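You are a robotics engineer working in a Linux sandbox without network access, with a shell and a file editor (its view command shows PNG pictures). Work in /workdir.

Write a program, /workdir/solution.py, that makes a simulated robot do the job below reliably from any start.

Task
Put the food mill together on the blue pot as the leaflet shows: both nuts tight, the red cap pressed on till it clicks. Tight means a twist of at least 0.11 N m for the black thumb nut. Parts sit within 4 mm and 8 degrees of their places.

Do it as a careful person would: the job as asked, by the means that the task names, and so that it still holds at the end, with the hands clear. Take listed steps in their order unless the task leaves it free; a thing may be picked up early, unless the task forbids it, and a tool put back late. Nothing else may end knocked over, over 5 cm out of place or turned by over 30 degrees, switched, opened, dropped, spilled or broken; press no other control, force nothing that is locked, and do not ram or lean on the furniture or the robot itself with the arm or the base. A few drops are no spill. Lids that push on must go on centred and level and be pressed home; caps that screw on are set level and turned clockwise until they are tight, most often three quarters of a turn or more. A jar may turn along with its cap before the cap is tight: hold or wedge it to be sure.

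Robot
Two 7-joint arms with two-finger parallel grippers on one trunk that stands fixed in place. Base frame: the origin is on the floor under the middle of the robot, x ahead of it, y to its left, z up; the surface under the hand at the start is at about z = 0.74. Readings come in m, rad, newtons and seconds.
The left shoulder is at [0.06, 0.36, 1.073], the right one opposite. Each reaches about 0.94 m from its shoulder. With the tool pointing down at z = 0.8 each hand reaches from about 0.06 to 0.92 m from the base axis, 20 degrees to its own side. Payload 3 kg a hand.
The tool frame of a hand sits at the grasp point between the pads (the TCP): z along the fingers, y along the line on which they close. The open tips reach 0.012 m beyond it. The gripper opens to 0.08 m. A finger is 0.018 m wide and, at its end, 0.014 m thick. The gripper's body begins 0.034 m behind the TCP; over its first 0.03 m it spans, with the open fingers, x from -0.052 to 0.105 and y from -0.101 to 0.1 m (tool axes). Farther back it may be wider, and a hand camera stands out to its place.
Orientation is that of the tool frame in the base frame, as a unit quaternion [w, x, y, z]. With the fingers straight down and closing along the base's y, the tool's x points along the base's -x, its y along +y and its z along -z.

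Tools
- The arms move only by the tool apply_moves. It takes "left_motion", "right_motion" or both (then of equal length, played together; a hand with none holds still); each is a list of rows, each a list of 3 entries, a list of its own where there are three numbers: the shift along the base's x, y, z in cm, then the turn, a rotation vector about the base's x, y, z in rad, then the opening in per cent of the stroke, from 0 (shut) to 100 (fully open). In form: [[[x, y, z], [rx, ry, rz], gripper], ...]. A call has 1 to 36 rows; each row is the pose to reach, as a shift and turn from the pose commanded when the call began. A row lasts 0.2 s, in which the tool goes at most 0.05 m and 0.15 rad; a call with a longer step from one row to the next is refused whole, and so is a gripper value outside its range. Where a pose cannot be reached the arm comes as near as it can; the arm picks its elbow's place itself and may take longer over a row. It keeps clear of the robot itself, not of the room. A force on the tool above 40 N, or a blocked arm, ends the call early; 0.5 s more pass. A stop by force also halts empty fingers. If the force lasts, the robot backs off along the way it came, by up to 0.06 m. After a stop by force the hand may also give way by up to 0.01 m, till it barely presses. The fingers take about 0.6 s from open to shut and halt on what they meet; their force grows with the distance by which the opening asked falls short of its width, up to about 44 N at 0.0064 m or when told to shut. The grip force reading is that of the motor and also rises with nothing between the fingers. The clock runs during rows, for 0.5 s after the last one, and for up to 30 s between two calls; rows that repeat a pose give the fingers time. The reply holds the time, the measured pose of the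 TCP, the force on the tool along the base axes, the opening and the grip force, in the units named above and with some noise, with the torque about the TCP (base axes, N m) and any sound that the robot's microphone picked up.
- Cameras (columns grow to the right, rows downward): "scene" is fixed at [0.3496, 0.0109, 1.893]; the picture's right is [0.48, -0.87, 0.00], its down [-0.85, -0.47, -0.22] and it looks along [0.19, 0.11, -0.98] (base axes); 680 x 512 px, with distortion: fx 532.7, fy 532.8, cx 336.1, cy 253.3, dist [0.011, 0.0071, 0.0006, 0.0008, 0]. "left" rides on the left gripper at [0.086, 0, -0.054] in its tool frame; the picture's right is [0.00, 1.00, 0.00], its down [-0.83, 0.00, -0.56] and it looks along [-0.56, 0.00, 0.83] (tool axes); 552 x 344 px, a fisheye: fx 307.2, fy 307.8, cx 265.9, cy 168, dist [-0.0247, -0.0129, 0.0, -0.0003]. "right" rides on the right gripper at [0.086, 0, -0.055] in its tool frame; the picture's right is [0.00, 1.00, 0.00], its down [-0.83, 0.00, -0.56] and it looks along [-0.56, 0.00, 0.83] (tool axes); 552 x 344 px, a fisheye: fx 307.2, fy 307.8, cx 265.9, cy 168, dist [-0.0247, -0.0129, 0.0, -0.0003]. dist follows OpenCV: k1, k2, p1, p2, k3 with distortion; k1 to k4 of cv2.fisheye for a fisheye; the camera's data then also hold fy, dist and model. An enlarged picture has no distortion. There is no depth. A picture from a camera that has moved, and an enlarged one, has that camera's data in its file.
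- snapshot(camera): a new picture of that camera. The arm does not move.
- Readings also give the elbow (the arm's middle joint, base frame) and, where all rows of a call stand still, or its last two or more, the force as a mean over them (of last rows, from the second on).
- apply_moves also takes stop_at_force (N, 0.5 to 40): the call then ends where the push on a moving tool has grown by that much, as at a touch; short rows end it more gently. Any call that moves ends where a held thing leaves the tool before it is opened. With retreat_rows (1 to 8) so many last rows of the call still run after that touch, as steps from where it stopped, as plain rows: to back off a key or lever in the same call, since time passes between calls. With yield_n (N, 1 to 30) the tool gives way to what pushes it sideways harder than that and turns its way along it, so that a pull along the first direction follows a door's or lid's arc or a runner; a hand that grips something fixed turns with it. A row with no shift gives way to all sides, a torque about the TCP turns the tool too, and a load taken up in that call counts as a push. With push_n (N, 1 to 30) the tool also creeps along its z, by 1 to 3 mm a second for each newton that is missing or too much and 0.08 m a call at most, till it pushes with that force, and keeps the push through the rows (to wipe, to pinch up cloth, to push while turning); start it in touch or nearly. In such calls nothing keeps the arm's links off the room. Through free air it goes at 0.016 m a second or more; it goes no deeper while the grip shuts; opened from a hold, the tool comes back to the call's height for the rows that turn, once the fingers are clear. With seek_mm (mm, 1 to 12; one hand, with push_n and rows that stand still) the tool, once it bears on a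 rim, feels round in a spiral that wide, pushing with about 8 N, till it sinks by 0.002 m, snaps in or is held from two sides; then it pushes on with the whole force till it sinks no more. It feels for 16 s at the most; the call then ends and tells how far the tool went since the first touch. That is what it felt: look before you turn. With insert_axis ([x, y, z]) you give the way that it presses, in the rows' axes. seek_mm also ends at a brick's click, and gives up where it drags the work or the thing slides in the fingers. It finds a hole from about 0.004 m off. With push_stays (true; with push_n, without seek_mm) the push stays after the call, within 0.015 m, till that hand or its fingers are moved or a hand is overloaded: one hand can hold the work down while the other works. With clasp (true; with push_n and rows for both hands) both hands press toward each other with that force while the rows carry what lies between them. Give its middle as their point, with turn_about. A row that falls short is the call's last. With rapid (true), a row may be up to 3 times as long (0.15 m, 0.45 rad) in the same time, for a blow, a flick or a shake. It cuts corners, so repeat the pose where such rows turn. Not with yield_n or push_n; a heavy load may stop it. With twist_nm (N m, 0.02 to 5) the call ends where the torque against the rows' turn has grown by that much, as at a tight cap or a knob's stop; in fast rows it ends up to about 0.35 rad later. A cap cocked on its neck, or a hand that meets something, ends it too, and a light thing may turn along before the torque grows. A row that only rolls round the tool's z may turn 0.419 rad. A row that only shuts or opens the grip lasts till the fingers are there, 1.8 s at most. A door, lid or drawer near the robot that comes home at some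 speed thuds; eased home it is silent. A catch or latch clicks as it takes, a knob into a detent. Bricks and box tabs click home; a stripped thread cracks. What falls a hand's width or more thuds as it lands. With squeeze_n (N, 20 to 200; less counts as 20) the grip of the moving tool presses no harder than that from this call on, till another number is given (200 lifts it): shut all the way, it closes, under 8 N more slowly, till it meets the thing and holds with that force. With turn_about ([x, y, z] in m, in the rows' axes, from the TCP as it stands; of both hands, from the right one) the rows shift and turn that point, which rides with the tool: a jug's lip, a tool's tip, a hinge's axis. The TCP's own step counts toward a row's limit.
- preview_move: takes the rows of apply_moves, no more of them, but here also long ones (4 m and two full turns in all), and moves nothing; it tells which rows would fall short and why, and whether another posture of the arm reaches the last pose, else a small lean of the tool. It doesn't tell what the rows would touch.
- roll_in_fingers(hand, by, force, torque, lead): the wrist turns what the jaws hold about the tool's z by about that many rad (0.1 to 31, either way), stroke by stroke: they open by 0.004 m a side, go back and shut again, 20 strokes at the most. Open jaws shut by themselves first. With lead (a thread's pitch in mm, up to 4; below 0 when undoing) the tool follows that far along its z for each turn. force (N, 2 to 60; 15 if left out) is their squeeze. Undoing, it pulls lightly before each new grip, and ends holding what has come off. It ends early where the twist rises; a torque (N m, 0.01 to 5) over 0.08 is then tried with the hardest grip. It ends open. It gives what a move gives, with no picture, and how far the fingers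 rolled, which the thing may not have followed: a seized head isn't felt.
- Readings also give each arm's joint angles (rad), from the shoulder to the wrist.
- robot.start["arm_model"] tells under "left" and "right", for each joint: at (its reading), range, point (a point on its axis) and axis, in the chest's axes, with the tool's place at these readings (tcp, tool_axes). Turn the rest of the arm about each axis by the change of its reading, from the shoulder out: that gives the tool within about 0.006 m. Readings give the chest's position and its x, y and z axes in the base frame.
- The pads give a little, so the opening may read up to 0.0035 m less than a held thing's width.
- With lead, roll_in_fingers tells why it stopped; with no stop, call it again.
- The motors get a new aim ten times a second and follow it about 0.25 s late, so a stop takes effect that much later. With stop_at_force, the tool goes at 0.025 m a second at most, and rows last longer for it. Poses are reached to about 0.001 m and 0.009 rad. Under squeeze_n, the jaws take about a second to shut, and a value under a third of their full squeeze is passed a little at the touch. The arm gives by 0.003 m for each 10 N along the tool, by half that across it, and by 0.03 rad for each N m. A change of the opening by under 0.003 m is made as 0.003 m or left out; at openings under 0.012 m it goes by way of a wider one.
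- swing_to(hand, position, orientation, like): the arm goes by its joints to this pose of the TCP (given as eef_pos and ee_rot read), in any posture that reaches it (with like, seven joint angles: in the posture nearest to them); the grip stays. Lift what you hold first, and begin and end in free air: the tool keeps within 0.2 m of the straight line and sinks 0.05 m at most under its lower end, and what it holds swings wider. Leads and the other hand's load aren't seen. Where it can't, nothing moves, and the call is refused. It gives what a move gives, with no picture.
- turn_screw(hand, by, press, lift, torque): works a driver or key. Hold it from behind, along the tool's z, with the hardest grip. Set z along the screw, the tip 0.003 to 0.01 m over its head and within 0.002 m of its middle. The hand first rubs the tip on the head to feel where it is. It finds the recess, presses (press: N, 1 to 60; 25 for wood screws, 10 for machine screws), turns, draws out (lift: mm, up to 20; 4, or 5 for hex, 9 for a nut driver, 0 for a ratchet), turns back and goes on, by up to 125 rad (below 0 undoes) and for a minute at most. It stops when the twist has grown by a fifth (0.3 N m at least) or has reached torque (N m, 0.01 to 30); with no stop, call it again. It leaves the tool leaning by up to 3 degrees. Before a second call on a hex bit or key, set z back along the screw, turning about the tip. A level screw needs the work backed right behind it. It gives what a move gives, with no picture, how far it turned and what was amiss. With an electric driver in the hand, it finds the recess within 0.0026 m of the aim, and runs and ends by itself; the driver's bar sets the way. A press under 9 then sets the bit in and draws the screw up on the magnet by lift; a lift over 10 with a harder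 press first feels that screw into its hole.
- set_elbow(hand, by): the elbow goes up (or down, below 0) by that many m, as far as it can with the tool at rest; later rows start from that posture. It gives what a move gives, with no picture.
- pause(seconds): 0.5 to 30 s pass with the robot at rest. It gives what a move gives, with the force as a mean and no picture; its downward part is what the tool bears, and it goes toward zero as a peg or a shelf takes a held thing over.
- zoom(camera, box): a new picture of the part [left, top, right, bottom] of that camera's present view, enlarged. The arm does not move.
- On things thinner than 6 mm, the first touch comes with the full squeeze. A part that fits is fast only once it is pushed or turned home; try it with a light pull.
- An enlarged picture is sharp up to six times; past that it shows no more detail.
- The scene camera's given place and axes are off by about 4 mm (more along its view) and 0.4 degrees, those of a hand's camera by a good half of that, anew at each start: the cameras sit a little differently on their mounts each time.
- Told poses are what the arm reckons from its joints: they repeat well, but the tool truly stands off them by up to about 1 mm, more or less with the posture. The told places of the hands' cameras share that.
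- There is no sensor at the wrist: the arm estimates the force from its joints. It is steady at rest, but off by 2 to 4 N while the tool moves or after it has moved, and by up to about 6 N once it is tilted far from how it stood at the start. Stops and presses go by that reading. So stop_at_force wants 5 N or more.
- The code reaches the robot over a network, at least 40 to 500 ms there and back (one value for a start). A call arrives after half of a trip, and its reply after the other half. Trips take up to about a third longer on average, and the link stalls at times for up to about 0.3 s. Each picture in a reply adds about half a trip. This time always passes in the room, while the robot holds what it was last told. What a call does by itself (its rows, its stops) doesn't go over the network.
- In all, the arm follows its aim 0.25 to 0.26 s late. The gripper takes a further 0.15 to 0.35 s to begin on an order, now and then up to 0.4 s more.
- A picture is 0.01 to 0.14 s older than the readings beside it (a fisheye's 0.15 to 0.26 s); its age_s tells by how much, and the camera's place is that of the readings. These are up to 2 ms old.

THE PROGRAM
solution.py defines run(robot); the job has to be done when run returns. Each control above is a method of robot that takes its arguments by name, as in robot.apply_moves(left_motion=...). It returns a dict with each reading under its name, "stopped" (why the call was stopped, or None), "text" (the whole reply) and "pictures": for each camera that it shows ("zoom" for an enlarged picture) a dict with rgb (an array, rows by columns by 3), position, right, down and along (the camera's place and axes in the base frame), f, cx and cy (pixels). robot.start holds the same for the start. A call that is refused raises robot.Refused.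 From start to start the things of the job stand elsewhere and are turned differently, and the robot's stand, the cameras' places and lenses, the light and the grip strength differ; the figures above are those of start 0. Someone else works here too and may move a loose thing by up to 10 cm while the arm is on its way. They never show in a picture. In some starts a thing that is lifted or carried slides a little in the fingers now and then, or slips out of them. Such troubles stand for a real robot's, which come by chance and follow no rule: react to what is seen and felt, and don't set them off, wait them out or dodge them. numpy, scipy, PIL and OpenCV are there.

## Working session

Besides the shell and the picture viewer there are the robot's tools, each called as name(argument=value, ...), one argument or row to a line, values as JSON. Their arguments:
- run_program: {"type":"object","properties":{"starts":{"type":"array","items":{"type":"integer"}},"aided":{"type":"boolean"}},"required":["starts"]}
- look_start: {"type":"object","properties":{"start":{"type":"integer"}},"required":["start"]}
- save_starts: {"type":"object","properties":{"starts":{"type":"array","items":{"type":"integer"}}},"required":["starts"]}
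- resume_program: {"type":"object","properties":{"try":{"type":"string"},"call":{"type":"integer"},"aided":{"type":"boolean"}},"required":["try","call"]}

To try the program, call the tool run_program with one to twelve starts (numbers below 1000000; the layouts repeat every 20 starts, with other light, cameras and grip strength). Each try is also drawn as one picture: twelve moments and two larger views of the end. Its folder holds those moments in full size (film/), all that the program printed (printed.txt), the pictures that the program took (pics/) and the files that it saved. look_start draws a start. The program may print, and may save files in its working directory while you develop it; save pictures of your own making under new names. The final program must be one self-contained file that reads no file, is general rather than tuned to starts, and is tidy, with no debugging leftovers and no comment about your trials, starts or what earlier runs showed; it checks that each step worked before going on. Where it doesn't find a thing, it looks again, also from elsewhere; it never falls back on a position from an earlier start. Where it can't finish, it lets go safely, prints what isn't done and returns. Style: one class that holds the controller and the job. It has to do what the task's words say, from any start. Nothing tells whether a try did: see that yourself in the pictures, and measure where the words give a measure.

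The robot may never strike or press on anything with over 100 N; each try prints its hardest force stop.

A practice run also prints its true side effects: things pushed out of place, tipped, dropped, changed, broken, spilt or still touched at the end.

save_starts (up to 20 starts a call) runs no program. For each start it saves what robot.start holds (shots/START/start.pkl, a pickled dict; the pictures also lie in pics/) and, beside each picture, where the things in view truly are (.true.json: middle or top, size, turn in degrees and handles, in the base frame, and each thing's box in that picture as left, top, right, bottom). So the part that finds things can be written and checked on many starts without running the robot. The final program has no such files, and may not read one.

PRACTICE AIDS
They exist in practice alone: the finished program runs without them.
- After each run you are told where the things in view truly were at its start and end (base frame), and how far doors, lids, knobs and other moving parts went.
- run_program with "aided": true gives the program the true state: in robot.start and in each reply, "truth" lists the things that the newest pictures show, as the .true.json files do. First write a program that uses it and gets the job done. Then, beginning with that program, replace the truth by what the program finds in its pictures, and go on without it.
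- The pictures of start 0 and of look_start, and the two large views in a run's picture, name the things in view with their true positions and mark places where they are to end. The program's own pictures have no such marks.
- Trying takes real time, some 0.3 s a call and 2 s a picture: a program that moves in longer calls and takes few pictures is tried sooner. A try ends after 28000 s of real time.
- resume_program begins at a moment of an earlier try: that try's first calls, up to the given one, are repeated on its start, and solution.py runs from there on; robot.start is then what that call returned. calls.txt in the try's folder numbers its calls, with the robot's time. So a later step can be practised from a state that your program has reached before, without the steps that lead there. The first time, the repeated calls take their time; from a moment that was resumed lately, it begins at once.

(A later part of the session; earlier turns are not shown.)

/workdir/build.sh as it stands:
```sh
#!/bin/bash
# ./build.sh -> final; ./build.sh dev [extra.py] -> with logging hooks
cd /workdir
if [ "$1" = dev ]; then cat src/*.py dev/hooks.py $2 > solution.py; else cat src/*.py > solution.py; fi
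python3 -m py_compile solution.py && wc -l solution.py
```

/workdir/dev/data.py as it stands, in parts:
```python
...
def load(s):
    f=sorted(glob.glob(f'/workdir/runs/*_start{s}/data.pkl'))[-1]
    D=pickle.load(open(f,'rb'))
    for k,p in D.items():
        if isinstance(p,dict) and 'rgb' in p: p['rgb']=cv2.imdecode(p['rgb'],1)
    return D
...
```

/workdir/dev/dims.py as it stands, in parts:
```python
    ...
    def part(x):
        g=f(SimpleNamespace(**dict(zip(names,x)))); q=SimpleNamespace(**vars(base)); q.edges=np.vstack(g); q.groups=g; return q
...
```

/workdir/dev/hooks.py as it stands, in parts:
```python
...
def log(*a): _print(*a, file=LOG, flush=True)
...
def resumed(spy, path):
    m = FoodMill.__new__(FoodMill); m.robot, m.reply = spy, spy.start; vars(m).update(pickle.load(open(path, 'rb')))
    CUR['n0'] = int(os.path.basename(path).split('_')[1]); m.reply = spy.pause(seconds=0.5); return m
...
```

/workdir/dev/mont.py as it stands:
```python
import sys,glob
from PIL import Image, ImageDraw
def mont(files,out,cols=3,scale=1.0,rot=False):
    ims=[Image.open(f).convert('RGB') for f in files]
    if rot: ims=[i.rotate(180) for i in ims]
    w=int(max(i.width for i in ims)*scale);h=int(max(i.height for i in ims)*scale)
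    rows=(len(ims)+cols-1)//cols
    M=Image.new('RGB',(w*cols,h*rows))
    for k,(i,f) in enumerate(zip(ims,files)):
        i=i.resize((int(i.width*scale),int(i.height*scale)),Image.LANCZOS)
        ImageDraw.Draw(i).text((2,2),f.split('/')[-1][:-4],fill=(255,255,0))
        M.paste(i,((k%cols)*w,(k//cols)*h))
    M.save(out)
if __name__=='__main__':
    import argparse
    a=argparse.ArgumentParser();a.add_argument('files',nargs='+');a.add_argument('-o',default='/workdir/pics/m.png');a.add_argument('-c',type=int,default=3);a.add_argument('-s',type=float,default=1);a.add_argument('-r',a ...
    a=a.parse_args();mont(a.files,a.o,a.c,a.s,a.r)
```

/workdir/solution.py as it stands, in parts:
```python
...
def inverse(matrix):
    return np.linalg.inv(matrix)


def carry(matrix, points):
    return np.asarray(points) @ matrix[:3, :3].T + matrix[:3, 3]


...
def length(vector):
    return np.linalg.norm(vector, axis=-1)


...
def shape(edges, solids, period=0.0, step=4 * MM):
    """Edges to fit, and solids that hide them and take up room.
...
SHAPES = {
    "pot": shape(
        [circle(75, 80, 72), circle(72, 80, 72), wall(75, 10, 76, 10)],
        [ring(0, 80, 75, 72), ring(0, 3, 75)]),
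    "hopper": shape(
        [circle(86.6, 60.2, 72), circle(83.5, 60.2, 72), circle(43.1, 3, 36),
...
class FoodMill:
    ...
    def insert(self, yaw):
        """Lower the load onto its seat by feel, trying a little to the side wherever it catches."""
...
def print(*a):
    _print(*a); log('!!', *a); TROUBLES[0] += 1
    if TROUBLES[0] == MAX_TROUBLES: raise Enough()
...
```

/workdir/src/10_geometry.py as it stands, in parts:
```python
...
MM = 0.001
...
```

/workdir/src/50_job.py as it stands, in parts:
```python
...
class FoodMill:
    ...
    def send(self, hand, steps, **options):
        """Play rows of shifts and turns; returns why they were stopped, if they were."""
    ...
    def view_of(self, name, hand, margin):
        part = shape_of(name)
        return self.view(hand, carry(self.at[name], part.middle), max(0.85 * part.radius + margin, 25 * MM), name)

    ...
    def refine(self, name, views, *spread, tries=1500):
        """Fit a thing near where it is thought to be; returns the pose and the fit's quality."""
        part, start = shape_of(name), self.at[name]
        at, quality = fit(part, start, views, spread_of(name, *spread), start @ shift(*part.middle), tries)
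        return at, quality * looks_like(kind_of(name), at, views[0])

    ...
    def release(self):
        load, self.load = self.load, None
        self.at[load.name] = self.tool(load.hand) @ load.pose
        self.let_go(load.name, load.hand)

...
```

```bash
cd /workdir && cat runs/021_start4/log.txt | cut -c1-250
```

```text
    #1 t=573.8 l [560.5 104.6 884.3] w 0.036 F [-0.3, 0.8, 1.2] M [-0.15, 0.12, 0.14] {'seconds': 0.5} 
free (np.float64(0.14), np.float64(0.0)) [([0.615, 0.186, 0.841], -124.0), ([0.56, 0.105, 0.876], 31.0)]
grip (np.float64(0.245), np.float64(0.03947573094109004)) [([0.615, 0.186, 0.841], -124.0), ([0.56, 0.105, 0.876], 30.0)] 0.0227
0 yaw -49.0 0.215 +- 0.032 [([0.615, 0.186, 0.841], -125.0), ([0.559, 0.106, 0.876], 28.0)] []
1 yaw -50.7 0.210 +- 0.026 [([0.615, 0.186, 0.841], -125.0), ([0.559, 0.106, 0.876], 27.0)] []
2 yaw -53.0 0.325 +- 0.070 [([0.615, 0.186, 0.841], -125.0), ([0.559, 0.105, 0.876], 25.0)] []
3 yaw -54.6 0.270 +- 0.084 [([0.615, 0.186, 0.841], -125.0), ([0.559, 0.105, 0.876], 24.0)] []
4 yaw -56.8 0.203 +- 0.062 [([0.615, 0.186, 0.841], -125.0), ([0.559, 0.106, 0.876], 22.0)] []
5 yaw -58.8 0.188 +- 0.042 [([0.616, 0.186, 0.841], -125.0), ([0.559, 0.106, 0.876], 22.0)] []
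6 yaw -60.8 0.155 +- 0.024 [([0.616, 0.186, 0.841], -125.0), ([0.559, 0.106, 0.876], 21.0)] []
7 yaw -63.0 0.185 +- 0.028 [([0.616, 0.186, 0.841], -125.0), ([0.559, 0.106, 0.876], 20.0)] []
8 yaw -67.0 0.215 +- 0.024 [([0.616, 0.187, 0.841], -126.0), ([0.559, 0.107, 0.876], 20.0)] []
9 yaw -70.8 0.207 +- 0.027 [([0.616, 0.187, 0.841], -126.0), ([0.559, 0.108, 0.876], 19.0)] []
10 yaw -75.0 0.115 +- 0.040 [([0.616, 0.187, 0.841], -126.0), ([0.559, 0.108, 0.876], 19.0)] []
11 yaw -79.1 0.027 +- 0.026 [([0.616, 0.187, 0.841], -125.0), ([0.56, 0.107, 0.876], 20.0)] []
12 yaw -83.0 0.030 +- 0.037 [([0.616, 0.187, 0.841], -125.0), ([0.56, 0.107, 0.876], 20.0)] []
13 yaw -86.8 0.230 +- 0.039 [([0.617, 0.188, 0.841], -125.0), ([0.56, 0.108, 0.876], 19.0)] []
14 yaw -90.6 0.273 +- 0.058 [([0.617, 0.188, 0.841], -125.0), ([0.56, 0.108, 0.876], 18.0)] []
15 yaw -94.8 0.217 +- 0.049 [([0.617, 0.188, 0.841], -125.0), ([0.56, 0.108, 0.876], 18.0)] []
16 yaw -98.9 0.123 +- 0.050 [([0.617, 0.188, 0.841], -125.0), ([0.561, 0.108, 0.876], 18.0)] []
17 yaw -102.9 0.060 +- 0.012 [([0.617, 0.188, 0.841], -125.0), ([0.561, 0.108, 0.876], 18.0)] []
18 yaw -106.8 -0.015 +- 0.062 [([0.618, 0.188, 0.841], -125.0), ([0.561, 0.108, 0.876], 18.0)] []
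19 yaw -111.1 -0.072 +- 0.035 [([0.617, 0.188, 0.841], -125.0), ([0.561, 0.108, 0.876], 18.0)] []
20 yaw -115.2 0.015 +- 0.077 [([0.617, 0.188, 0.841], -125.0), ([0.561, 0.107, 0.876], 18.0)] []
21 yaw -119.1 0.250 +- 0.059 [([0.618, 0.188, 0.841], -125.0), ([0.562, 0.107, 0.876], 18.0)] []
22 yaw -122.6 0.245 +- 0.082 [([0.618, 0.188, 0.841], -125.0), ([0.562, 0.107, 0.876], 17.0)] []
23 yaw -126.8 0.127 +- 0.043 [([0.618, 0.188, 0.841], -125.0), ([0.562, 0.107, 0.876], 16.0)] []
24 yaw -130.8 0.180 +- 0.057 [([0.618, 0.187, 0.841], -125.0), ([0.562, 0.107, 0.876], 16.0)] []
25 yaw -135.1 0.123 +- 0.025 [([0.618, 0.187, 0.841], -125.0), ([0.562, 0.107, 0.876], 16.0)] []
!! end t=787.1 calls=28 cpu=1 real=380
```

```bash
cd /workdir && grep -l "twist_nm\|roll_in" runs/00*/solution.py runs/010*/solution.py | head -20; for r in 008 009 010; do ls runs/${r}_*/ | head -8; done; tail -40 runs/009_start4/printed.txt | cut -c1-260
```

```text
runs/008_start4/solution.py
runs/009_start4/solution.py
runs/010_start4/solution.py
calls.txt
d0.pkl
d0.png
d1.pkl
d1.png
d2.pkl
d2.png
d3.pkl
calls.txt
e0.pkl
e0.png
e1.pkl
e1.png
film
film.png
pics
calls.txt
e0.pkl
e0.png
e1.pkl
e1.png
film
film.png
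pics
    [('el pot', [0.613, 0.186, 0.78], 12.0, 0), ('hopper', [0.615, 0.186, 0.841], -78.0, 0), ('mb nut', [0.635, 0.09, 0.876], 148.0, 0)]
roll t 330.9 [0.6354 0.0899 0.9121] rot [ 1.01  0.88 86.19] F [-0.4, -0.1, 1.6] M [-0.04, -0.11, -0.01] w 0.0 6.0 stop the jaws are shut, and hold nothing ['fingers rolled: 0.0', 'strokes: 0', 'stopped: the jaws are shut, and hold nothing']
    [('el pot', [0.613, 0.186, 0.78], 12.0, 0), ('hopper', [0.615, 0.186, 0.841], -78.0, 0), ('mb nut', [0.635, 0.09, 0.876], 148.0, 0)]
roll t 333.1 [0.6354 0.0899 0.912 ] rot [ 1.01  0.88 86.19] F [-0.5, -0.1, 1.5] M [-0.03, -0.13, -0.01] w 0.0 6.3 stop the jaws are shut, and hold nothing ['fingers rolled: 0.0', 'strokes: 0', 'stopped: the jaws are shut, and hold nothing']
    [('el pot', [0.613, 0.186, 0.78], 12.0, 0), ('hopper', [0.615, 0.186, 0.841], -78.0, 0), ('mb nut', [0.635, 0.09, 0.876], 148.0, 0)]
roll t 335.3 [0.6354 0.0899 0.9121] rot [ 1.01  0.88 86.19] F [-0.3, 0.1, 1.6] M [-0.05, -0.1, -0.01] w 0.0 6.4 stop the jaws are shut, and hold nothing ['fingers rolled: 0.0', 'strokes: 0', 'stopped: the jaws are shut, and hold nothing']
    [('el pot', [0.613, 0.186, 0.78], 12.0, 0), ('hopper', [0.615, 0.186, 0.841], -78.0, 0), ('mb nut', [0.635, 0.09, 0.876], 148.0, 0)]
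shut t 337.0 [0.6354 0.09   0.9121] rot [ 1.01  0.88 86.19] F [-0.4, 0.0, 1.4] M [-0.04, -0.12, -0.01] w 0.0 6.6 stop  []
tw t 338.2 [0.6354 0.0899 0.9121] rot [ 1.01  0.88 86.19] F [-0.4, 0.0, 1.5] M [-0.04, -0.11, -0.01] w 0.0 6.6 stop  []
tw t 339.4 [0.6354 0.0899 0.9121] rot [ 1.01  0.88 86.19] F [-0.4, -0.1, 1.5] M [-0.03, -0.12, -0.02] w 0.0 6.9 stop  []
tw t 340.6 [0.6354 0.0899 0.9121] rot [ 1.01  0.88 86.19] F [-0.3, -0.1, 1.6] M [-0.03, -0.11, -0.02] w 0.0 6.5 stop  []
    [('el pot', [0.613, 0.186, 0.78], 12.0, 0), ('hopper', [0.615, 0.186, 0.841], -78.0, 0), ('mb nut', [0.635, 0.09, 0.876], 148.0, 0)]
tw t 341.9 [0.6354 0.0899 0.9121] rot [ 1.01  0.88 86.19] F [-0.5, 0.1, 1.5] M [-0.05, -0.13, -0.01] w 0.0 6.5 stop  []
tw t 343.1 [0.6354 0.0899 0.9121] rot [ 1.01  0.88 86.19] F [-0.4, 0.0, 1.5] M [-0.05, -0.11, -0.02] w 0.0 6.4 stop  []
tw t 344.3 [0.6354 0.0899 0.9121] rot [ 1.01  0.88 86.19] F [-0.4, -0.1, 1.5] M [-0.04, -0.11, -0.01] w 0.0 6.6 stop  []
    [('el pot', [0.613, 0.186, 0.78], 12.0, 0), ('hopper', [0.615, 0.186, 0.841], -78.0, 0), ('mb nut', [0.635, 0.09, 0.876], 148.0, 0)]
tw t 345.6 [0.6354 0.0899 0.9121] rot [ 1.01  0.88 86.19] F [-0.4, -0.1, 1.6] M [-0.04, -0.11, -0.02] w 0.0 6.4 stop  []
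tw t 346.8 [0.6354 0.0899 0.9121] rot [ 1.01  0.88 86.19] F [-0.3, -0.1, 1.4] M [-0.03, -0.11, -0.01] w 0.0 6.7 stop  []
tw t 347.9 [0.6354 0.0899 0.912 ] rot [ 1.01  0.88 86.19] F [-0.3, 0.0, 1.6] M [-0.05, -0.1, -0.02] w 0.0 6.7 stop  []
    [('el pot', [0.613, 0.186, 0.78], 12.0, 0), ('hopper', [0.615, 0.186, 0.841], -78.0, 0), ('mb nut', [0.635, 0.09, 0.876], 148.0, 0)]
tw t 349.2 [0.6354 0.0899 0.9121] rot [ 1.01  0.88 86.19] F [-0.4, -0.1, 1.6] M [-0.04, -0.12, -0.02] w 0.0 6.4 stop  []
tw t 350.4 [0.6354 0.0899 0.9121] rot [ 1.01  0.88 86.19] F [-0.4, -0.1, 1.5] M [-0.04, -0.12, -0.02] w 0.0 6.8 stop  []
tw t 351.6 [0.6354 0.0899 0.9121] rot [ 1.01  0.88 86.19] F [-0.4, -0.1, 1.7] M [-0.03, -0.12, -0.01] w 0.0 6.7 stop  []
    [('el pot', [0.613, 0.186, 0.78], 12.0, 0), ('hopper', [0.615, 0.186, 0.841], -78.0, 0), ('mb nut', [0.635, 0.09, 0.876], 148.0, 0)]
open t 353.6 [0.6354 0.0899 0.912 ] rot [ 1.01  0.88 86.19] F [-0.3, -0.1, 1.6] M [-0.04, -0.12, -0.02] w 0.04 0.0 stop  []
    [('el pot', [0.613, 0.186, 0.78], 12.0, 0), ('hopper', [0.615, 0.186, 0.841], -78.0, 0), ('mb nut', [0.635, 0.09, 0.876], 148.0, 0)]
```

```bash
cd /workdir && head -12 runs/009_start4/printed.txt | cut -c1-300; echo; cat runs/010_start4/printed.txt | cut -c1-200 | head -70; grep -n "def run" -A45 runs/010_start4/solution.py | tail -50
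```

```text
    [('el pot', [0.613, 0.186, 0.78], 12.0, 0), ('hopper', [0.615, 0.186, 0.841], -78.0, 0), ('mb nut', [0.635, 0.09, 0.876], 148.0, 0)]
roll t 330.9 [0.6354 0.0899 0.9121] rot [ 1.01  0.88 86.19] F [-0.4, -0.1, 1.6] M [-0.04, -0.11, -0.01] w 0.0 6.0 stop the jaws are shut, and hold nothing ['fingers rolled: 0.0', 'strokes: 0', 'stopped: the jaws are shut, and hold nothing']
    [('el pot', [0.613, 0.186, 0.78], 12.0, 0), ('hopper', [0.615, 0.186, 0.841], -78.0, 0), ('mb nut', [0.635, 0.09, 0.876], 148.0, 0)]
roll t 333.1 [0.6354 0.0899 0.912 ] rot [ 1.01  0.88 86.19] F [-0.5, -0.1, 1.5] M [-0.03, -0.13, -0.01] w 0.0 6.3 stop the jaws are shut, and hold nothing ['fingers rolled: 0.0', 'strokes: 0', 'stopped: the jaws are shut, and hold nothing']
    [('el pot', [0.613, 0.186, 0.78], 12.0, 0), ('hopper', [0.615, 0.186, 0.841], -78.0, 0), ('mb nut', [0.635, 0.09, 0.876], 148.0, 0)]
roll t 335.3 [0.6354 0.0899 0.9121] rot [ 1.01  0.88 86.19] F [-0.3, 0.1, 1.6] M [-0.05, -0.1, -0.01] w 0.0 6.4 stop the jaws are shut, and hold nothing ['fingers rolled: 0.0', 'strokes: 0', 'stopped: the jaws are shut, and hold nothing']
    [('el pot', [0.613, 0.186, 0.78], 12.0, 0), ('hopper', [0.615, 0.186, 0.841], -78.0, 0), ('mb nut', [0.635, 0.09, 0.876], 148.0, 0)]
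shut t 337.0 [0.6354 0.09   0.9121] rot [ 1.01  0.88 86.19] F [-0.4, 0.0, 1.4] M [-0.04, -0.12, -0.01] w 0.0 6.6 stop  []
tw t 338.2 [0.6354 0.0899 0.9121] rot [ 1.01  0.88 86.19] F [-0.4, 0.0, 1.5] M [-0.04, -0.11, -0.01] w 0.0 6.6 stop  []
tw t 339.4 [0.6354 0.0899 0.9121] rot [ 1.01  0.88 86.19] F [-0.4, -0.1, 1.5] M [-0.03, -0.12, -0.02] w 0.0 6.9 stop  []
tw t 340.6 [0.6354 0.0899 0.9121] rot [ 1.01  0.88 86.19] F [-0.3, -0.1, 1.6] M [-0.03, -0.11, -0.02] w 0.0 6.5 stop  []
    [('el pot', [0.613, 0.186, 0.78], 12.0, 0), ('hopper', [0.615, 0.186, 0.841], -78.0, 0), ('mb nut', [0.635, 0.09, 0.876], 148.0, 0)]

   err [-0.2  0.3  0. ] [ 0.1146 -0.1146  0.2292]
   err [-0.4  0.2 -0.4] [-0.2292  0.3438  0.2292]
   err [ 0.6 -0.2  0.3] [ 0.1146 -0.1146 -0.3438]
   err [-0.2  0.3  0.1] [ 0.1146 -0.1146  0.2292]
   err [-0.2  0.3  0. ] [-0.2292  0.3438 -0.3438]
    [('el pot', [0.613, 0.186, 0.78], 12.0, 0), ('hopper', [0.615, 0.186, 0.841], -78.0, 0), ('mb nut', [0.635, 0.09, 0.876], 148.0, 0)]
roll t 351.2 [0.6352 0.0903 0.8836] rot [  0.     0.23 -19.34] F [-2.4, -0.6, 1.2] M [-0.11, -0.12, 0.08] w 0.037 0.0 stop the twist at the wrist rose to the torque asked for ['fingers rolled: 0.262',
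    [('el pot', [0.613, 0.186, 0.78], 12.0, 0), ('hopper', [0.614, 0.186, 0.841], -78.0, 0), ('mb nut', [0.634, 0.09, 0.876], 145.0, 0)]
43.09734797477722
roll t 363.1 [0.635  0.0903 0.8834] rot [  0.12   0.23 -20.04] F [0.1, -0.4, 1.1] M [-0.19, 0.08, 0.05] w 0.036 0.1 stop the twist at the wrist rose to the torque asked for ['fingers rolled: 0.0', 'st
    [('el pot', [0.613, 0.186, 0.78], 12.0, 0), ('hopper', [0.614, 0.187, 0.841], -78.0, 0), ('mb nut', [0.634, 0.091, 0.876], 145.0, 0)]
66.02895855903625
roll t 375.1 [0.6349 0.09   0.8832] rot [  0.12   0.46 -25.07] F [0.2, 0.2, 1.9] M [-0.26, 0.0, 0.02] w 0.036 0.1 stop the twist at the wrist rose to the torque asked for ['fingers rolled: 0.035', 'st
    [('el pot', [0.613, 0.186, 0.78], 12.0, 0), ('hopper', [0.614, 0.187, 0.841], -79.0, 0), ('mb nut', [0.633, 0.091, 0.876], 139.0, 0)]
88.84930610656738
shut t 377.1 [0.6349 0.09   0.8832] rot [  0.12   0.46 -25.07] F [0.0, 0.0, 2.1] M [-0.25, -0.02, 0.01] w 0.0227 30.4 stop  []
tw t 378.3 [0.6342 0.0898 0.8833] rot [  0.23   0.35 -26.96] F [-1.0, -1.5, 2.4] M [-0.05, -0.03, 0.12] w 0.0227 30.0 stop  []
tw t 379.5 [0.6342 0.0896 0.8833] rot [  0.12   0.46 -29.32] F [-1.3, -3.7, 1.4] M [0.07, 0.05, 0.28] w 0.0227 29.9 stop  []
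tw t 380.7 [0.6345 0.0895 0.8833] rot [  0.12   0.35 -31.47] F [-2.3, -3.2, 1.0] M [0.08, -0.16, 0.17] w 0.0227 29.6 stop  []
    [('el pot', [0.613, 0.186, 0.78], 12.0, 0), ('hopper', [0.615, 0.187, 0.841], -79.0, 0), ('mb nut', [0.633, 0.091, 0.876], 135.0, 0)]
tw t 382.0 [0.6343 0.0894 0.8833] rot [  0.     0.46 -33.83] F [-1.8, -2.7, 1.9] M [-0.02, -0.08, 0.18] w 0.0227 30.5 stop  []
tw t 383.2 [0.6348 0.0891 0.8834] rot [  0.12   0.47 -35.75] F [-2.1, -2.1, 1.7] M [0.0, -0.18, 0.26] w 0.0227 30.0 stop  []
tw t 384.4 [0.6338 0.0889 0.8833] rot [  0.12   0.47 -38.17] F [-1.9, -1.8, 0.4] M [-0.05, -0.11, 0.19] w 0.023 29.5 stop  []
    [('el pot', [0.614, 0.186, 0.78], 12.0, 0), ('hopper', [0.614, 0.187, 0.841], -80.0, 0), ('mb nut', [0.632, 0.091, 0.876], 130.0, 0)]
tw t 385.7 [0.6338 0.0887 0.8833] rot [  0.     0.59 -40.6 ] F [-2.7, -4.4, 0.0] M [-0.07, -0.1, 0.34] w 0.023 30.2 stop  []
tw t 386.9 [0.634  0.0884 0.8833] rot [  0.23   0.47 -42.71] F [-3.8, -4.2, -0.2] M [-0.09, -0.33, 0.25] w 0.023 30.2 stop  []
tw t 388.1 [0.6339 0.0884 0.8835] rot [  0.12   0.35 -45.03] F [-3.2, -3.9, -0.6] M [-0.18, -0.16, 0.37] w 0.0232 29.8 stop  []
    [('el pot', [0.614, 0.186, 0.78], 12.0, 0), ('hopper', [0.614, 0.187, 0.841], -80.0, 0), ('mb nut', [0.632, 0.091, 0.876], 129.0, 0)]
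tw t 389.4 [0.6338 0.0884 0.8835] rot [  0.12   0.24 -47.39] F [-2.4, -3.6, -0.3] M [-0.17, -0.14, 0.28] w 0.0232 29.9 stop  []
open t 391.3 [0.6341 0.0901 0.8834] rot [  0.12   0.24 -47.9 ] F [-1.5, 0.1, 0.2] M [-0.15, -0.19, 0.12] w 0.0403 0.1 stop  []
    [('el pot', [0.614, 0.186, 0.78], 12.0, 0), ('hopper', [0.614, 0.187, 0.841], -80.0, 0), ('mb nut', [0.631, 0.091, 0.876], 129.0, 0)]
117:def run(robot):
118-    d=Dev(robot);h='left';t0=time.time()
119-    d.rel(h,[0,0,0.02],grip=60)
120-    d.rel(h,[0,0,0],[0,0,2.0],n=14)
121-    d.go(h,[0.6355,0.0885,0.91],DOWN)
122-    d.go(h,[0.6355,0.0885,0.884],DOWN,hold=2);fine(d,h,[0.6355,0.089,0.884],DOWN,5);nut(d);own(d,h,'e0',(190,190,340,340))
123-    for i,tq in enumerate([0.13,0.13,0.2]):
124-        r=d.note(robot.roll_in_fingers(hand=h,by=12,force=15,torque=tq,lead=1));d.show(h,'roll');nut(d);print(time.time()-t0)
125-    own(d,h,'e1',(190,190,340,340))
126-    d.rel(h,[0,0,0],grip=0,hold=3);d.show(h,'shut')
127-    for i in range(10):
128-        d.rel(h,[0,0,0],[0,0,-0.04],hold=2);d.show(h,'tw');
129-        if i%3==2: nut(d)
130-    d.rel(h,[0,0,0],grip=50,hold=3);d.show(h,'open');nut(d)
```

```bash
cd /workdir
cat > /tmp/x.py <<'EOF'

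VERBOSE = True
def tr(spy):
    spy.snapshot(camera='left')
    for t in spy.truth:
        if any(k in t['name'] for k in ('cap', 'crank', 'mill paddle')): log('   T', t['name'], t.get('centre'), t.get('yaw'), t.get('tilt'))
def dev_main(spy):
    m = resumed(spy, '/workdir/runs/018_start4/state_340_insert.pkl')
    hand = 'left'; tr(spy)
    for push in (10, 16, 22, 28):
        m.send(hand, [(np.zeros(3), np.zeros(3))] * 8, push_n=push); tr(spy)
        if 'click' in m.reply['text']: break
    m.release(); tr(spy)
    m.at['cap'], q = m.refine('cap', [m.view_of('cap', hand, 10 * MM)], 2, 3, 3, 0)
    m.at['crank'], q = m.refine('crank', [m.view_of('crank', hand, 10 * MM)], 2, 3, 6, 5)
EOF
./build.sh dev /tmp/x.py
```

```text
1330 solution.py
```

resume_program(
  try="018_start4",
  call=345,
  aided=true,
)

```text
start 4: the program ran to its end; ended at 501 s after 12 calls; force stops 0; side effects: none; picture: runs/022_start4/film.png
truly, at the start (base frame, m): blue enamel pot middle [0.614, 0.187, 0.78], turned 11.0 degrees; mill hopper middle [0.576, 0.504, 0.788], turned -79.0 degrees; sieve disc middle [0.61, -0.19, 0.757], turned -90.0 degrees; mill paddle middle [0.61, -0.06, 0.794], turned -90.0 degrees; spacer sleeve middle [0.671, -0.31, 0.754], turned 52.0 degrees; cross bar middle [0.419, 0.455, 0.752], turned -102.0 degrees; mill crank middle [0.505, -0.164, 0.771], turned -90.0 degrees; black thumb nut middle [0.385, 0.128, 0.748], turned 58.0 degrees; black thumb nut middle [0.459, -0.084, 0.756], turned 37.0 degrees; red spindle cap middle [0.412, -0.153, 0.757], turned -119.0 degrees; paddle board middle [0.53, -0.125, 0.752], turned -90.0 degrees
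truly, at the end (base frame, m): blue enamel pot middle [0.614, 0.187, 0.78], turned 11.0 degrees; mill hopper middle [0.614, 0.187, 0.841], turned -120.0 degrees; sieve disc middle [0.615, 0.187, 0.812], turned -37.0 degrees; mill paddle middle [0.616, 0.187, 0.851], turned -121.0 degrees; spacer sleeve middle [0.615, 0.187, 0.845], turned 110.0 degrees; cross bar middle [0.615, 0.186, 0.864], turned -120.0 degrees; mill crank middle [0.642, 0.171, 0.891], turned -31.0 degrees; black thumb nut middle [0.663, 0.272, 0.882], turned 75.0 degrees; black thumb nut middle [0.566, 0.102, 0.882], turned 60.0 degrees; red spindle cap middle [0.616, 0.186, 0.892], turned -75.0 degrees; food mill leaflet middle [0.903, 0.202, 0.873], turned -85.0 degrees; paddle board middle [0.53, -0.125, 0.752], turned -90.0 degrees; hopper board middle [0.532, 0.495, 0.744], turned -79.0 degrees
Traceback (most recent call last):
  File "solution.py", line 1307, in run
    dev_main(spy)
    ~~~~~~~~^^^^^
  File "solution.py", line 1328, in dev_main
    m.release(); tr(spy)
    ~~~~~~~~~^^
  File "solution.py", line 1297, in g
    r = f(self, *a, **k)
  File "solution.py", line 1113, in release
    self.let_go(load.name, load.hand)
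    ~~~~~~~~~~~^^^^^^^^^^^^^^^^^^^^^^
  File "solution.py", line 1077, in let_go
    self.go(hand, self.tool(hand) @ shift(z=-PICK_GAP), step=15 * MM, settle=0)
    ~~~~~~~^^^^^^^^^^^^^^^^^^^^^^^^^^^^^^^^^^^^^^^^^^^^^^^^^^^^^^^^^^^^^^^^^^^^
  File "solution.py", line 770, in go
    raise RuntimeError(stopped or f"the {hand} arm fell short")
RuntimeError: the left arm fell short

end t=500.5 calls=12 cpu=1 real=24
```

```bash
cd /workdir && cat runs/022_start4/log.txt | cut -c1-250
```

```text
    #1 t=487.5 l [617.1 183.9 899.9] w 0.0187 F [0.4, 0.0, 1.6] M [-0.19, -0.05, 0.07] {'seconds': 0.5} 
   T mill paddle [0.615, 0.187, 0.851] -120.0 1
   T mill crank [0.642, 0.172, 0.89] -30.0 6
   T red spindle cap [0.616, 0.186, 0.893] -74.0 1
    #3 t=489.9 l [617.3 184.  898.2] w 0.0187 F [-2.7, 1.3, 9.7] M [-0.16, 0.06, 0.04] {'push_n': 10} heard: snap
   T mill paddle [0.615, 0.187, 0.851] -120.0 2
   T mill crank [0.642, 0.172, 0.891] -30.0 4
   T red spindle cap [0.616, 0.186, 0.891] -74.0 0
    #5 t=492.2 l [617.7 183.9 898. ] w 0.0187 F [-3.3, 0.7, 15.2] M [-0.18, 0.04, 0.02] {'push_n': 16} 
   T mill paddle [0.615, 0.187, 0.85] -120.0 1
   T mill crank [0.642, 0.172, 0.89] -30.0 5
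   T red spindle cap [0.616, 0.186, 0.891] -75.0 1
    #7 t=494.5 l [618.  183.7 897.7] w 0.0187 F [-6.2, 2.2, 22.7] M [-0.21, 0.06, 0.06] {'push_n': 22} 
   T mill paddle [0.615, 0.187, 0.85] -121.0 2
   T mill crank [0.642, 0.171, 0.89] -31.0 5
   T red spindle cap [0.616, 0.186, 0.891] -75.0 2
    #9 t=496.8 l [618.1 183.5 897.4] w 0.0187 F [-6.6, 3.1, 26.8] M [-0.17, 0.07, 0.06] {'push_n': 28} 
   T mill paddle [0.616, 0.187, 0.85] -121.0 2
   T mill crank [0.642, 0.171, 0.89] -31.0 5
   T red spindle cap [0.617, 0.186, 0.891] -75.0 2
release #10 t=496.8 cpu=1
    #11 t=499.1 l [617.9 183.6 897.5] w 0.0548 F [-0.7, -0.3, -0.2] M [-0.12, -0.02, -0.06]  
    #12 t=500.5 l [616.1 185.  929.1] w 0.0548 F [-1.5, -1.4, -0.1] M [0.02, -0.2, -0.11]  
!! Traceback (most recent call last):
  File "solution.py", line 1307, in run
    dev_main(spy)
    ~~~~~~~~^^^^^
  File "solution.py", line 1328, in dev_main
    m.release(); tr(spy)
    ~~~~~~~~~^^
  File "solution.py", line 1297, in g
    r = f(self, *a, **k)
  File "solution.py", line 1113, in release
    self.let_go(load.name, load.hand)
    ~~~~~~~~~~~^^^^^^^^^^^^^^^^^^^^^^
  File "solution.py", line 1077, in let_go
    self.go(hand, self.tool(hand) @ shift(z=-PICK_GAP), step=15 * MM, settle=0)
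    ~~~~~~~^^^^^^^^^^^^^^^^^^^^^^^^^^^^^^^^^^^^^^^^^^^^^^^^^^^^^^^^^^^^^^^^^^^^
  File "solution.py", line 770, in go
    raise RuntimeError(stopped or f"the {hand} arm fell short")
RuntimeError: the left arm fell short

!! end t=500.5 calls=12 cpu=1 real=24
```

```bash
cd /workdir
grep -n "cap q" runs/018_start5/log.txt | cut -c1-170 | tail -32
```

```text
352:  fit190 #650 cap q=0.82 at [737.4   9.5 734.1] moved [-0.6 -6.5 -9.9] tilt 0.6 yaw 0.0 err [ 109.4 -266.6  -79.9] T.tilt 99 T.yaw -10.0 0.1s
353:  fit191 #650 cap q=0.54 at [737.7  12.4 754. ] moved [-0.3 -3.6 -8. ] tilt 175.4 yaw 162.2 err [ 109.8 -262.9  -78. ] T.tilt 99 T.yaw -10.0 0.1s
354:  fit192 #650 cap q=0.24 at [731.   13.2 745.3] moved [ 2.  -2.8 -9.7] tilt 71.6 yaw 2.3 err [ 111.5 -262.4  -74.8] T.tilt 99 T.yaw -10.0 0.1s
355:  fit193 #650 cap q=0.24 at [736.1   9.5 751.4] moved [ 4.5 -0.2 -3.6] tilt 77.6 yaw 68.2 err [ 111.  -258.2  -69.6] T.tilt 99 T.yaw -10.0 0.1s
356:  fit194 #650 cap q=0.55 at [737.1   6.9 745.2] moved [-0.9 -0.1 -9.8] tilt 67.3 yaw 84.7 err [ 110.1 -260.8  -74.3] T.tilt 99 T.yaw -10.0 0.1s
357:  fit195 #650 cap q=0.29 at [739.9   7.9 746.3] moved [-4.5 -1.7 -8.7] tilt 66.1 yaw 113.5 err [ 109.4 -260.3  -73. ] T.tilt 99 T.yaw -10.0 0.1s
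358:  fit196 #650 cap q=0.27 at [743.7  15.4 747.7] moved [-3.3 -0.6 -7.3] tilt 95.0 yaw 174.3 err [ 106.8 -259.7  -76.1] T.tilt 99 T.yaw -10.0 0.1s
359:  fit197 #650 cap q=0.30 at [740.1  21.4 751.9] moved [-4.3 -0.9 -3.1] tilt 106.0 yaw -104.8 err [ 109.3 -262.8  -73.6] T.tilt 99 T.yaw -10.0 0.1s
360:  fit198 #650 cap q=0.58 at [738.8  21.  752.4] moved [ 0.8 -4.  -2.6] tilt 114.6 yaw -98.2 err [ 109.8 -263.1  -74.3] T.tilt 99 T.yaw -10.0 0.1s
361:  fit199 #650 cap q=0.22 at [734.2  22.1 752.6] moved [ 2.5 -0.3 -2.4] tilt 102.3 yaw -69.8 err [ 109.6 -262.   -72.4] T.tilt 99 T.yaw -10.0 0.1s
368:  fit200 #718 cap q=0.00 at [785.8 140.3 747.3] moved [3.8 0.3 3.3] tilt 0.2 yaw 0.0 err [ 157.9 -135.7  -66.7] T.tilt 99 T.yaw -10.0 0.1s
369:  fit201 #718 cap q=0.00 at [788.2 149.2 745.9] moved [6.2 9.2 1.9] tilt 1.4 yaw -0.0 err [ 160.3 -126.6  -68.2] T.tilt 99 T.yaw -10.0 0.1s
370:  fit202 #718 cap q=0.00 at [787.2 149.8 762.6] moved [5.2 9.8 0.6] tilt 178.8 yaw 177.0 err [ 159.2 -126.3  -69.4] T.tilt 99 T.yaw -10.0 0.1s
371:  fit203 #718 cap q=0.00 at [782.  151.7 754.9] moved [ 9.  11.7 -0.1] tilt 67.3 yaw -15.5 err [ 161.9 -127.1  -64.6] T.tilt 99 T.yaw -10.0 0.1s
372:  fit204 #718 cap q=0.00 at [785.2 137.8 760.4] moved [9.5 4.2 5.4] tilt 109.9 yaw 73.3 err [ 160.2 -130.3  -65.7] T.tilt 99 T.yaw -10.0 0.1s
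373:  fit205 #718 cap q=0.00 at [789.3 138.  755.8] moved [7.3 7.  0.8] tilt 67.8 yaw 102.7 err [ 159.1 -130.   -63.8] T.tilt 99 T.yaw -10.0 0.1s
374:  fit206 #718 cap q=0.00 at [791.2 138.1 754.9] moved [ 2.8  4.5 -0.1] tilt 68.9 yaw 115.9 err [ 160.1 -130.1  -64.9] T.tilt 99 T.yaw -10.0 0.1s
375:  fit207 #718 cap q=0.00 at [794.9 146.7 759.1] moved [3.9 6.7 4.1] tilt 106.0 yaw 164.9 err [ 158.5 -127.3  -66.4] T.tilt 99 T.yaw -10.0 0.1s
376:  fit208 #718 cap q=0.00 at [791.5 152.6 753.7] moved [ 3.1  6.2 -1.3] tilt 66.6 yaw -118.2 err [ 160.2 -131.   -65.7] T.tilt 99 T.yaw -10.0 0.1s
377:  fit209 #718 cap q=0.00 at [784.9 152.6 762.3] moved [2.9 3.6 7.3] tilt 112.3 yaw -76.4 err [ 158.6 -131.6  -64.1] T.tilt 99 T.yaw -10.0 0.1s
378:  fit210 #718 cap q=0.00 at [785.3 151.6 761.5] moved [9.7 5.3 6.5] tilt 112.3 yaw -73.1 err [ 160.4 -132.1  -65. ] T.tilt 99 T.yaw -10.0 0.1s
379:  fit211 #721 cap q=0.00 at [787.  138.2 745.7] moved [ 5.  -1.8  1.7] tilt 0.2 yaw -0.0 err [ 159.  -137.8  -68.3] T.tilt 99 T.yaw -10.0 0.1s
380:  fit212 #721 cap q=0.00 at [790.8 138.9 746.7] moved [ 8.8 -1.1  2.7] tilt 2.8 yaw -0.0 err [ 162.4 -136.9  -67.3] T.tilt 99 T.yaw -10.0 0.1s
381:  fit213 #721 cap q=0.00 at [789.2 137.8 763.1] moved [ 7.2 -2.2  1.1] tilt 178.3 yaw -7.6 err [ 161.4 -138.2  -68.9] T.tilt 99 T.yaw -10.0 0.1s
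382:  fit214 #721 cap q=0.00 at [766. 135. 745.] moved [ -7.  -5. -10.] tilt 72.8 yaw -6.7 err [ 146.6 -142.2  -75.4] T.tilt 99 T.yaw -10.0 0.1s
383:  fit215 #721 cap q=0.00 at [786.5 130.7 763.5] moved [10.9 -3.   8.5] tilt 111.8 yaw 73.0 err [ 161.6 -137.6  -62.9] T.tilt 99 T.yaw -10.0 0.1s
384:  fit216 #721 cap q=0.00 at [788.1 122.4 752.7] moved [ 6.1 -8.6 -2.3] tilt 106.0 yaw 81.1 err [ 161.3 -145.   -72.8] T.tilt 99 T.yaw -10.0 0.1s
385:  fit217 #721 cap q=0.00 at [795.6 132.9 758.4] moved [ 7.3 -0.7  3.4] tilt 111.4 yaw 147.5 err [ 160.7 -138.3  -67.9] T.tilt 99 T.yaw -10.0 0.1s
386:  fit218 #721 cap q=0.00 at [792.3 134.7 754. ] moved [ 1.3 -5.3 -1. ] tilt 107.7 yaw -177.2 err [ 155.7 -141.7  -71.7] T.tilt 99 T.yaw -10.0 0.1s
387:  fit219 #721 cap q=0.00 at [794.2 148.5 757.4] moved [5.8 2.1 2.4] tilt 70.2 yaw -120.0 err [ 162.4 -135.1  -62.6] T.tilt 99 T.yaw -10.0 0.1s
388:  fit220 #721 cap q=0.00 at [791.  138.4 746.4] moved [  9.  -10.6  -8.6] tilt 69.0 yaw -97.9 err [ 161.6 -145.9  -73.4] T.tilt 99 T.yaw -10.0 0.1s
389:  fit221 #721 cap q=0.01 at [784.6 141.7 750.4] moved [ 8.9 -4.7 -4.6] tilt 74.3 yaw -66.4 err [ 159.6 -142.5  -70.1] T.tilt 99 T.yaw -10.0 0.1s
```

```bash
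cd /workdir && grep -n "cap q=0.[89]" runs/018_start5/log.txt | cut -c1-170; python3 dev/mont.py runs/018_start5/fit190_cap.jpg $(ls runs/018_start5/fit1[0-4]*_cap.jpg | head -3) -c 4 -s 0.6; python3 - <<'EOF'
import pickle,glob,cv2,numpy as np,sys
sys.path.insert(0,'/workdir')
from solution import *
for f in sorted(glob.glob('/workdir/runs/018_start*/fit*_cap.pkl')+glob.glob('/workdir/runs/018_start*/fit*_nut.pkl')+glob.glob('/workdir/runs/018_start*/fit*_sleeve.pkl')):
    d=pickle.load(open(f,'rb'))
    if d['q']<0.7: continue
    v=d['views'][0]; rgb=cv2.imdecode(v['jpg'],1); part=SHAPES[d['kind']]
    p=carry(inverse(v['camera']),carry(d['at'],part.middle)); mid=p[:2]/p[2]*v['f']+v['centre']; size=0.01/p[2]*v['f']
    r,c=np.indices(rgb.shape[:2]); rad=np.hypot(c-mid[0],r-mid[1])/size
    own=np.median(rgb[rad<0.8],0); ar=np.median(rgb[rad>1.7],0)
    e=min([length(carry(d['at'],part.middle)-t['centre']) for t in d['truth']],default=-1)
    if d['kind']=='cap' or e>0.005: print(f[14:],'%.2f'%d['q'],own,ar,'%.2f %.2f'%(own[0]/(own[1]+1),own[2]/(own[1]+1)),'%.0f'%(e*1000))
EOF
```

```text
255:  fit113 #451 cap q=0.93 at [787.8  42.3 748.2] moved [-0.3  0.1  0.2] tilt 0.4 yaw 0.0 err [-0.1  0.3  0.2] T.tilt 0 T.yaw -45.0 0.1s
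274:  fit124 #508 cap q=0.85 at [745.8  13.9 734. ] moved [  7.8  -2.1 -10. ] tilt 0.1 yaw -0.0 err [ 117.8 -262.1  -80. ] T.tilt 99 T.yaw -10.0 0.1s
341:  fit179 #648 cap q=0.84 at [745.6  14.  733.6] moved [  7.6  -2.  -10.4] tilt 0.2 yaw -0.0 err [ 117.6 -262.   -80.4] T.tilt 99 T.yaw -10.0 0.1s
352:  fit190 #650 cap q=0.82 at [737.4   9.5 734.1] moved [-0.6 -6.5 -9.9] tilt 0.6 yaw 0.0 err [ 109.4 -266.6  -79.9] T.tilt 99 T.yaw -10.0 0.1s
018_start0/fit116_cap.pkl 0.98 [122.  38.  32.] [129. 121. 103.] 3.13 0.82 1
018_start0/fit117_cap.pkl 0.97 [130.  40.  34.] [103. 101.  93.] 3.17 0.83 1
018_start0/fit118_cap.pkl 0.91 [97. 27. 22.] [149. 142. 127.] 3.46 0.79 1
018_start0/fit121_cap.pkl 0.95 [87. 24. 20.] [137. 133. 122.] 3.48 0.80 0Traceback (most recent call last):
  File "<stdin>", line 12, in <module>
  File "/workdir/solution.py", line 1254, in print
    if TROUBLES[0] == MAX_TROUBLES: raise Enough()
                                    ^^^^^^^^^^^^^^
solution.Enough
```

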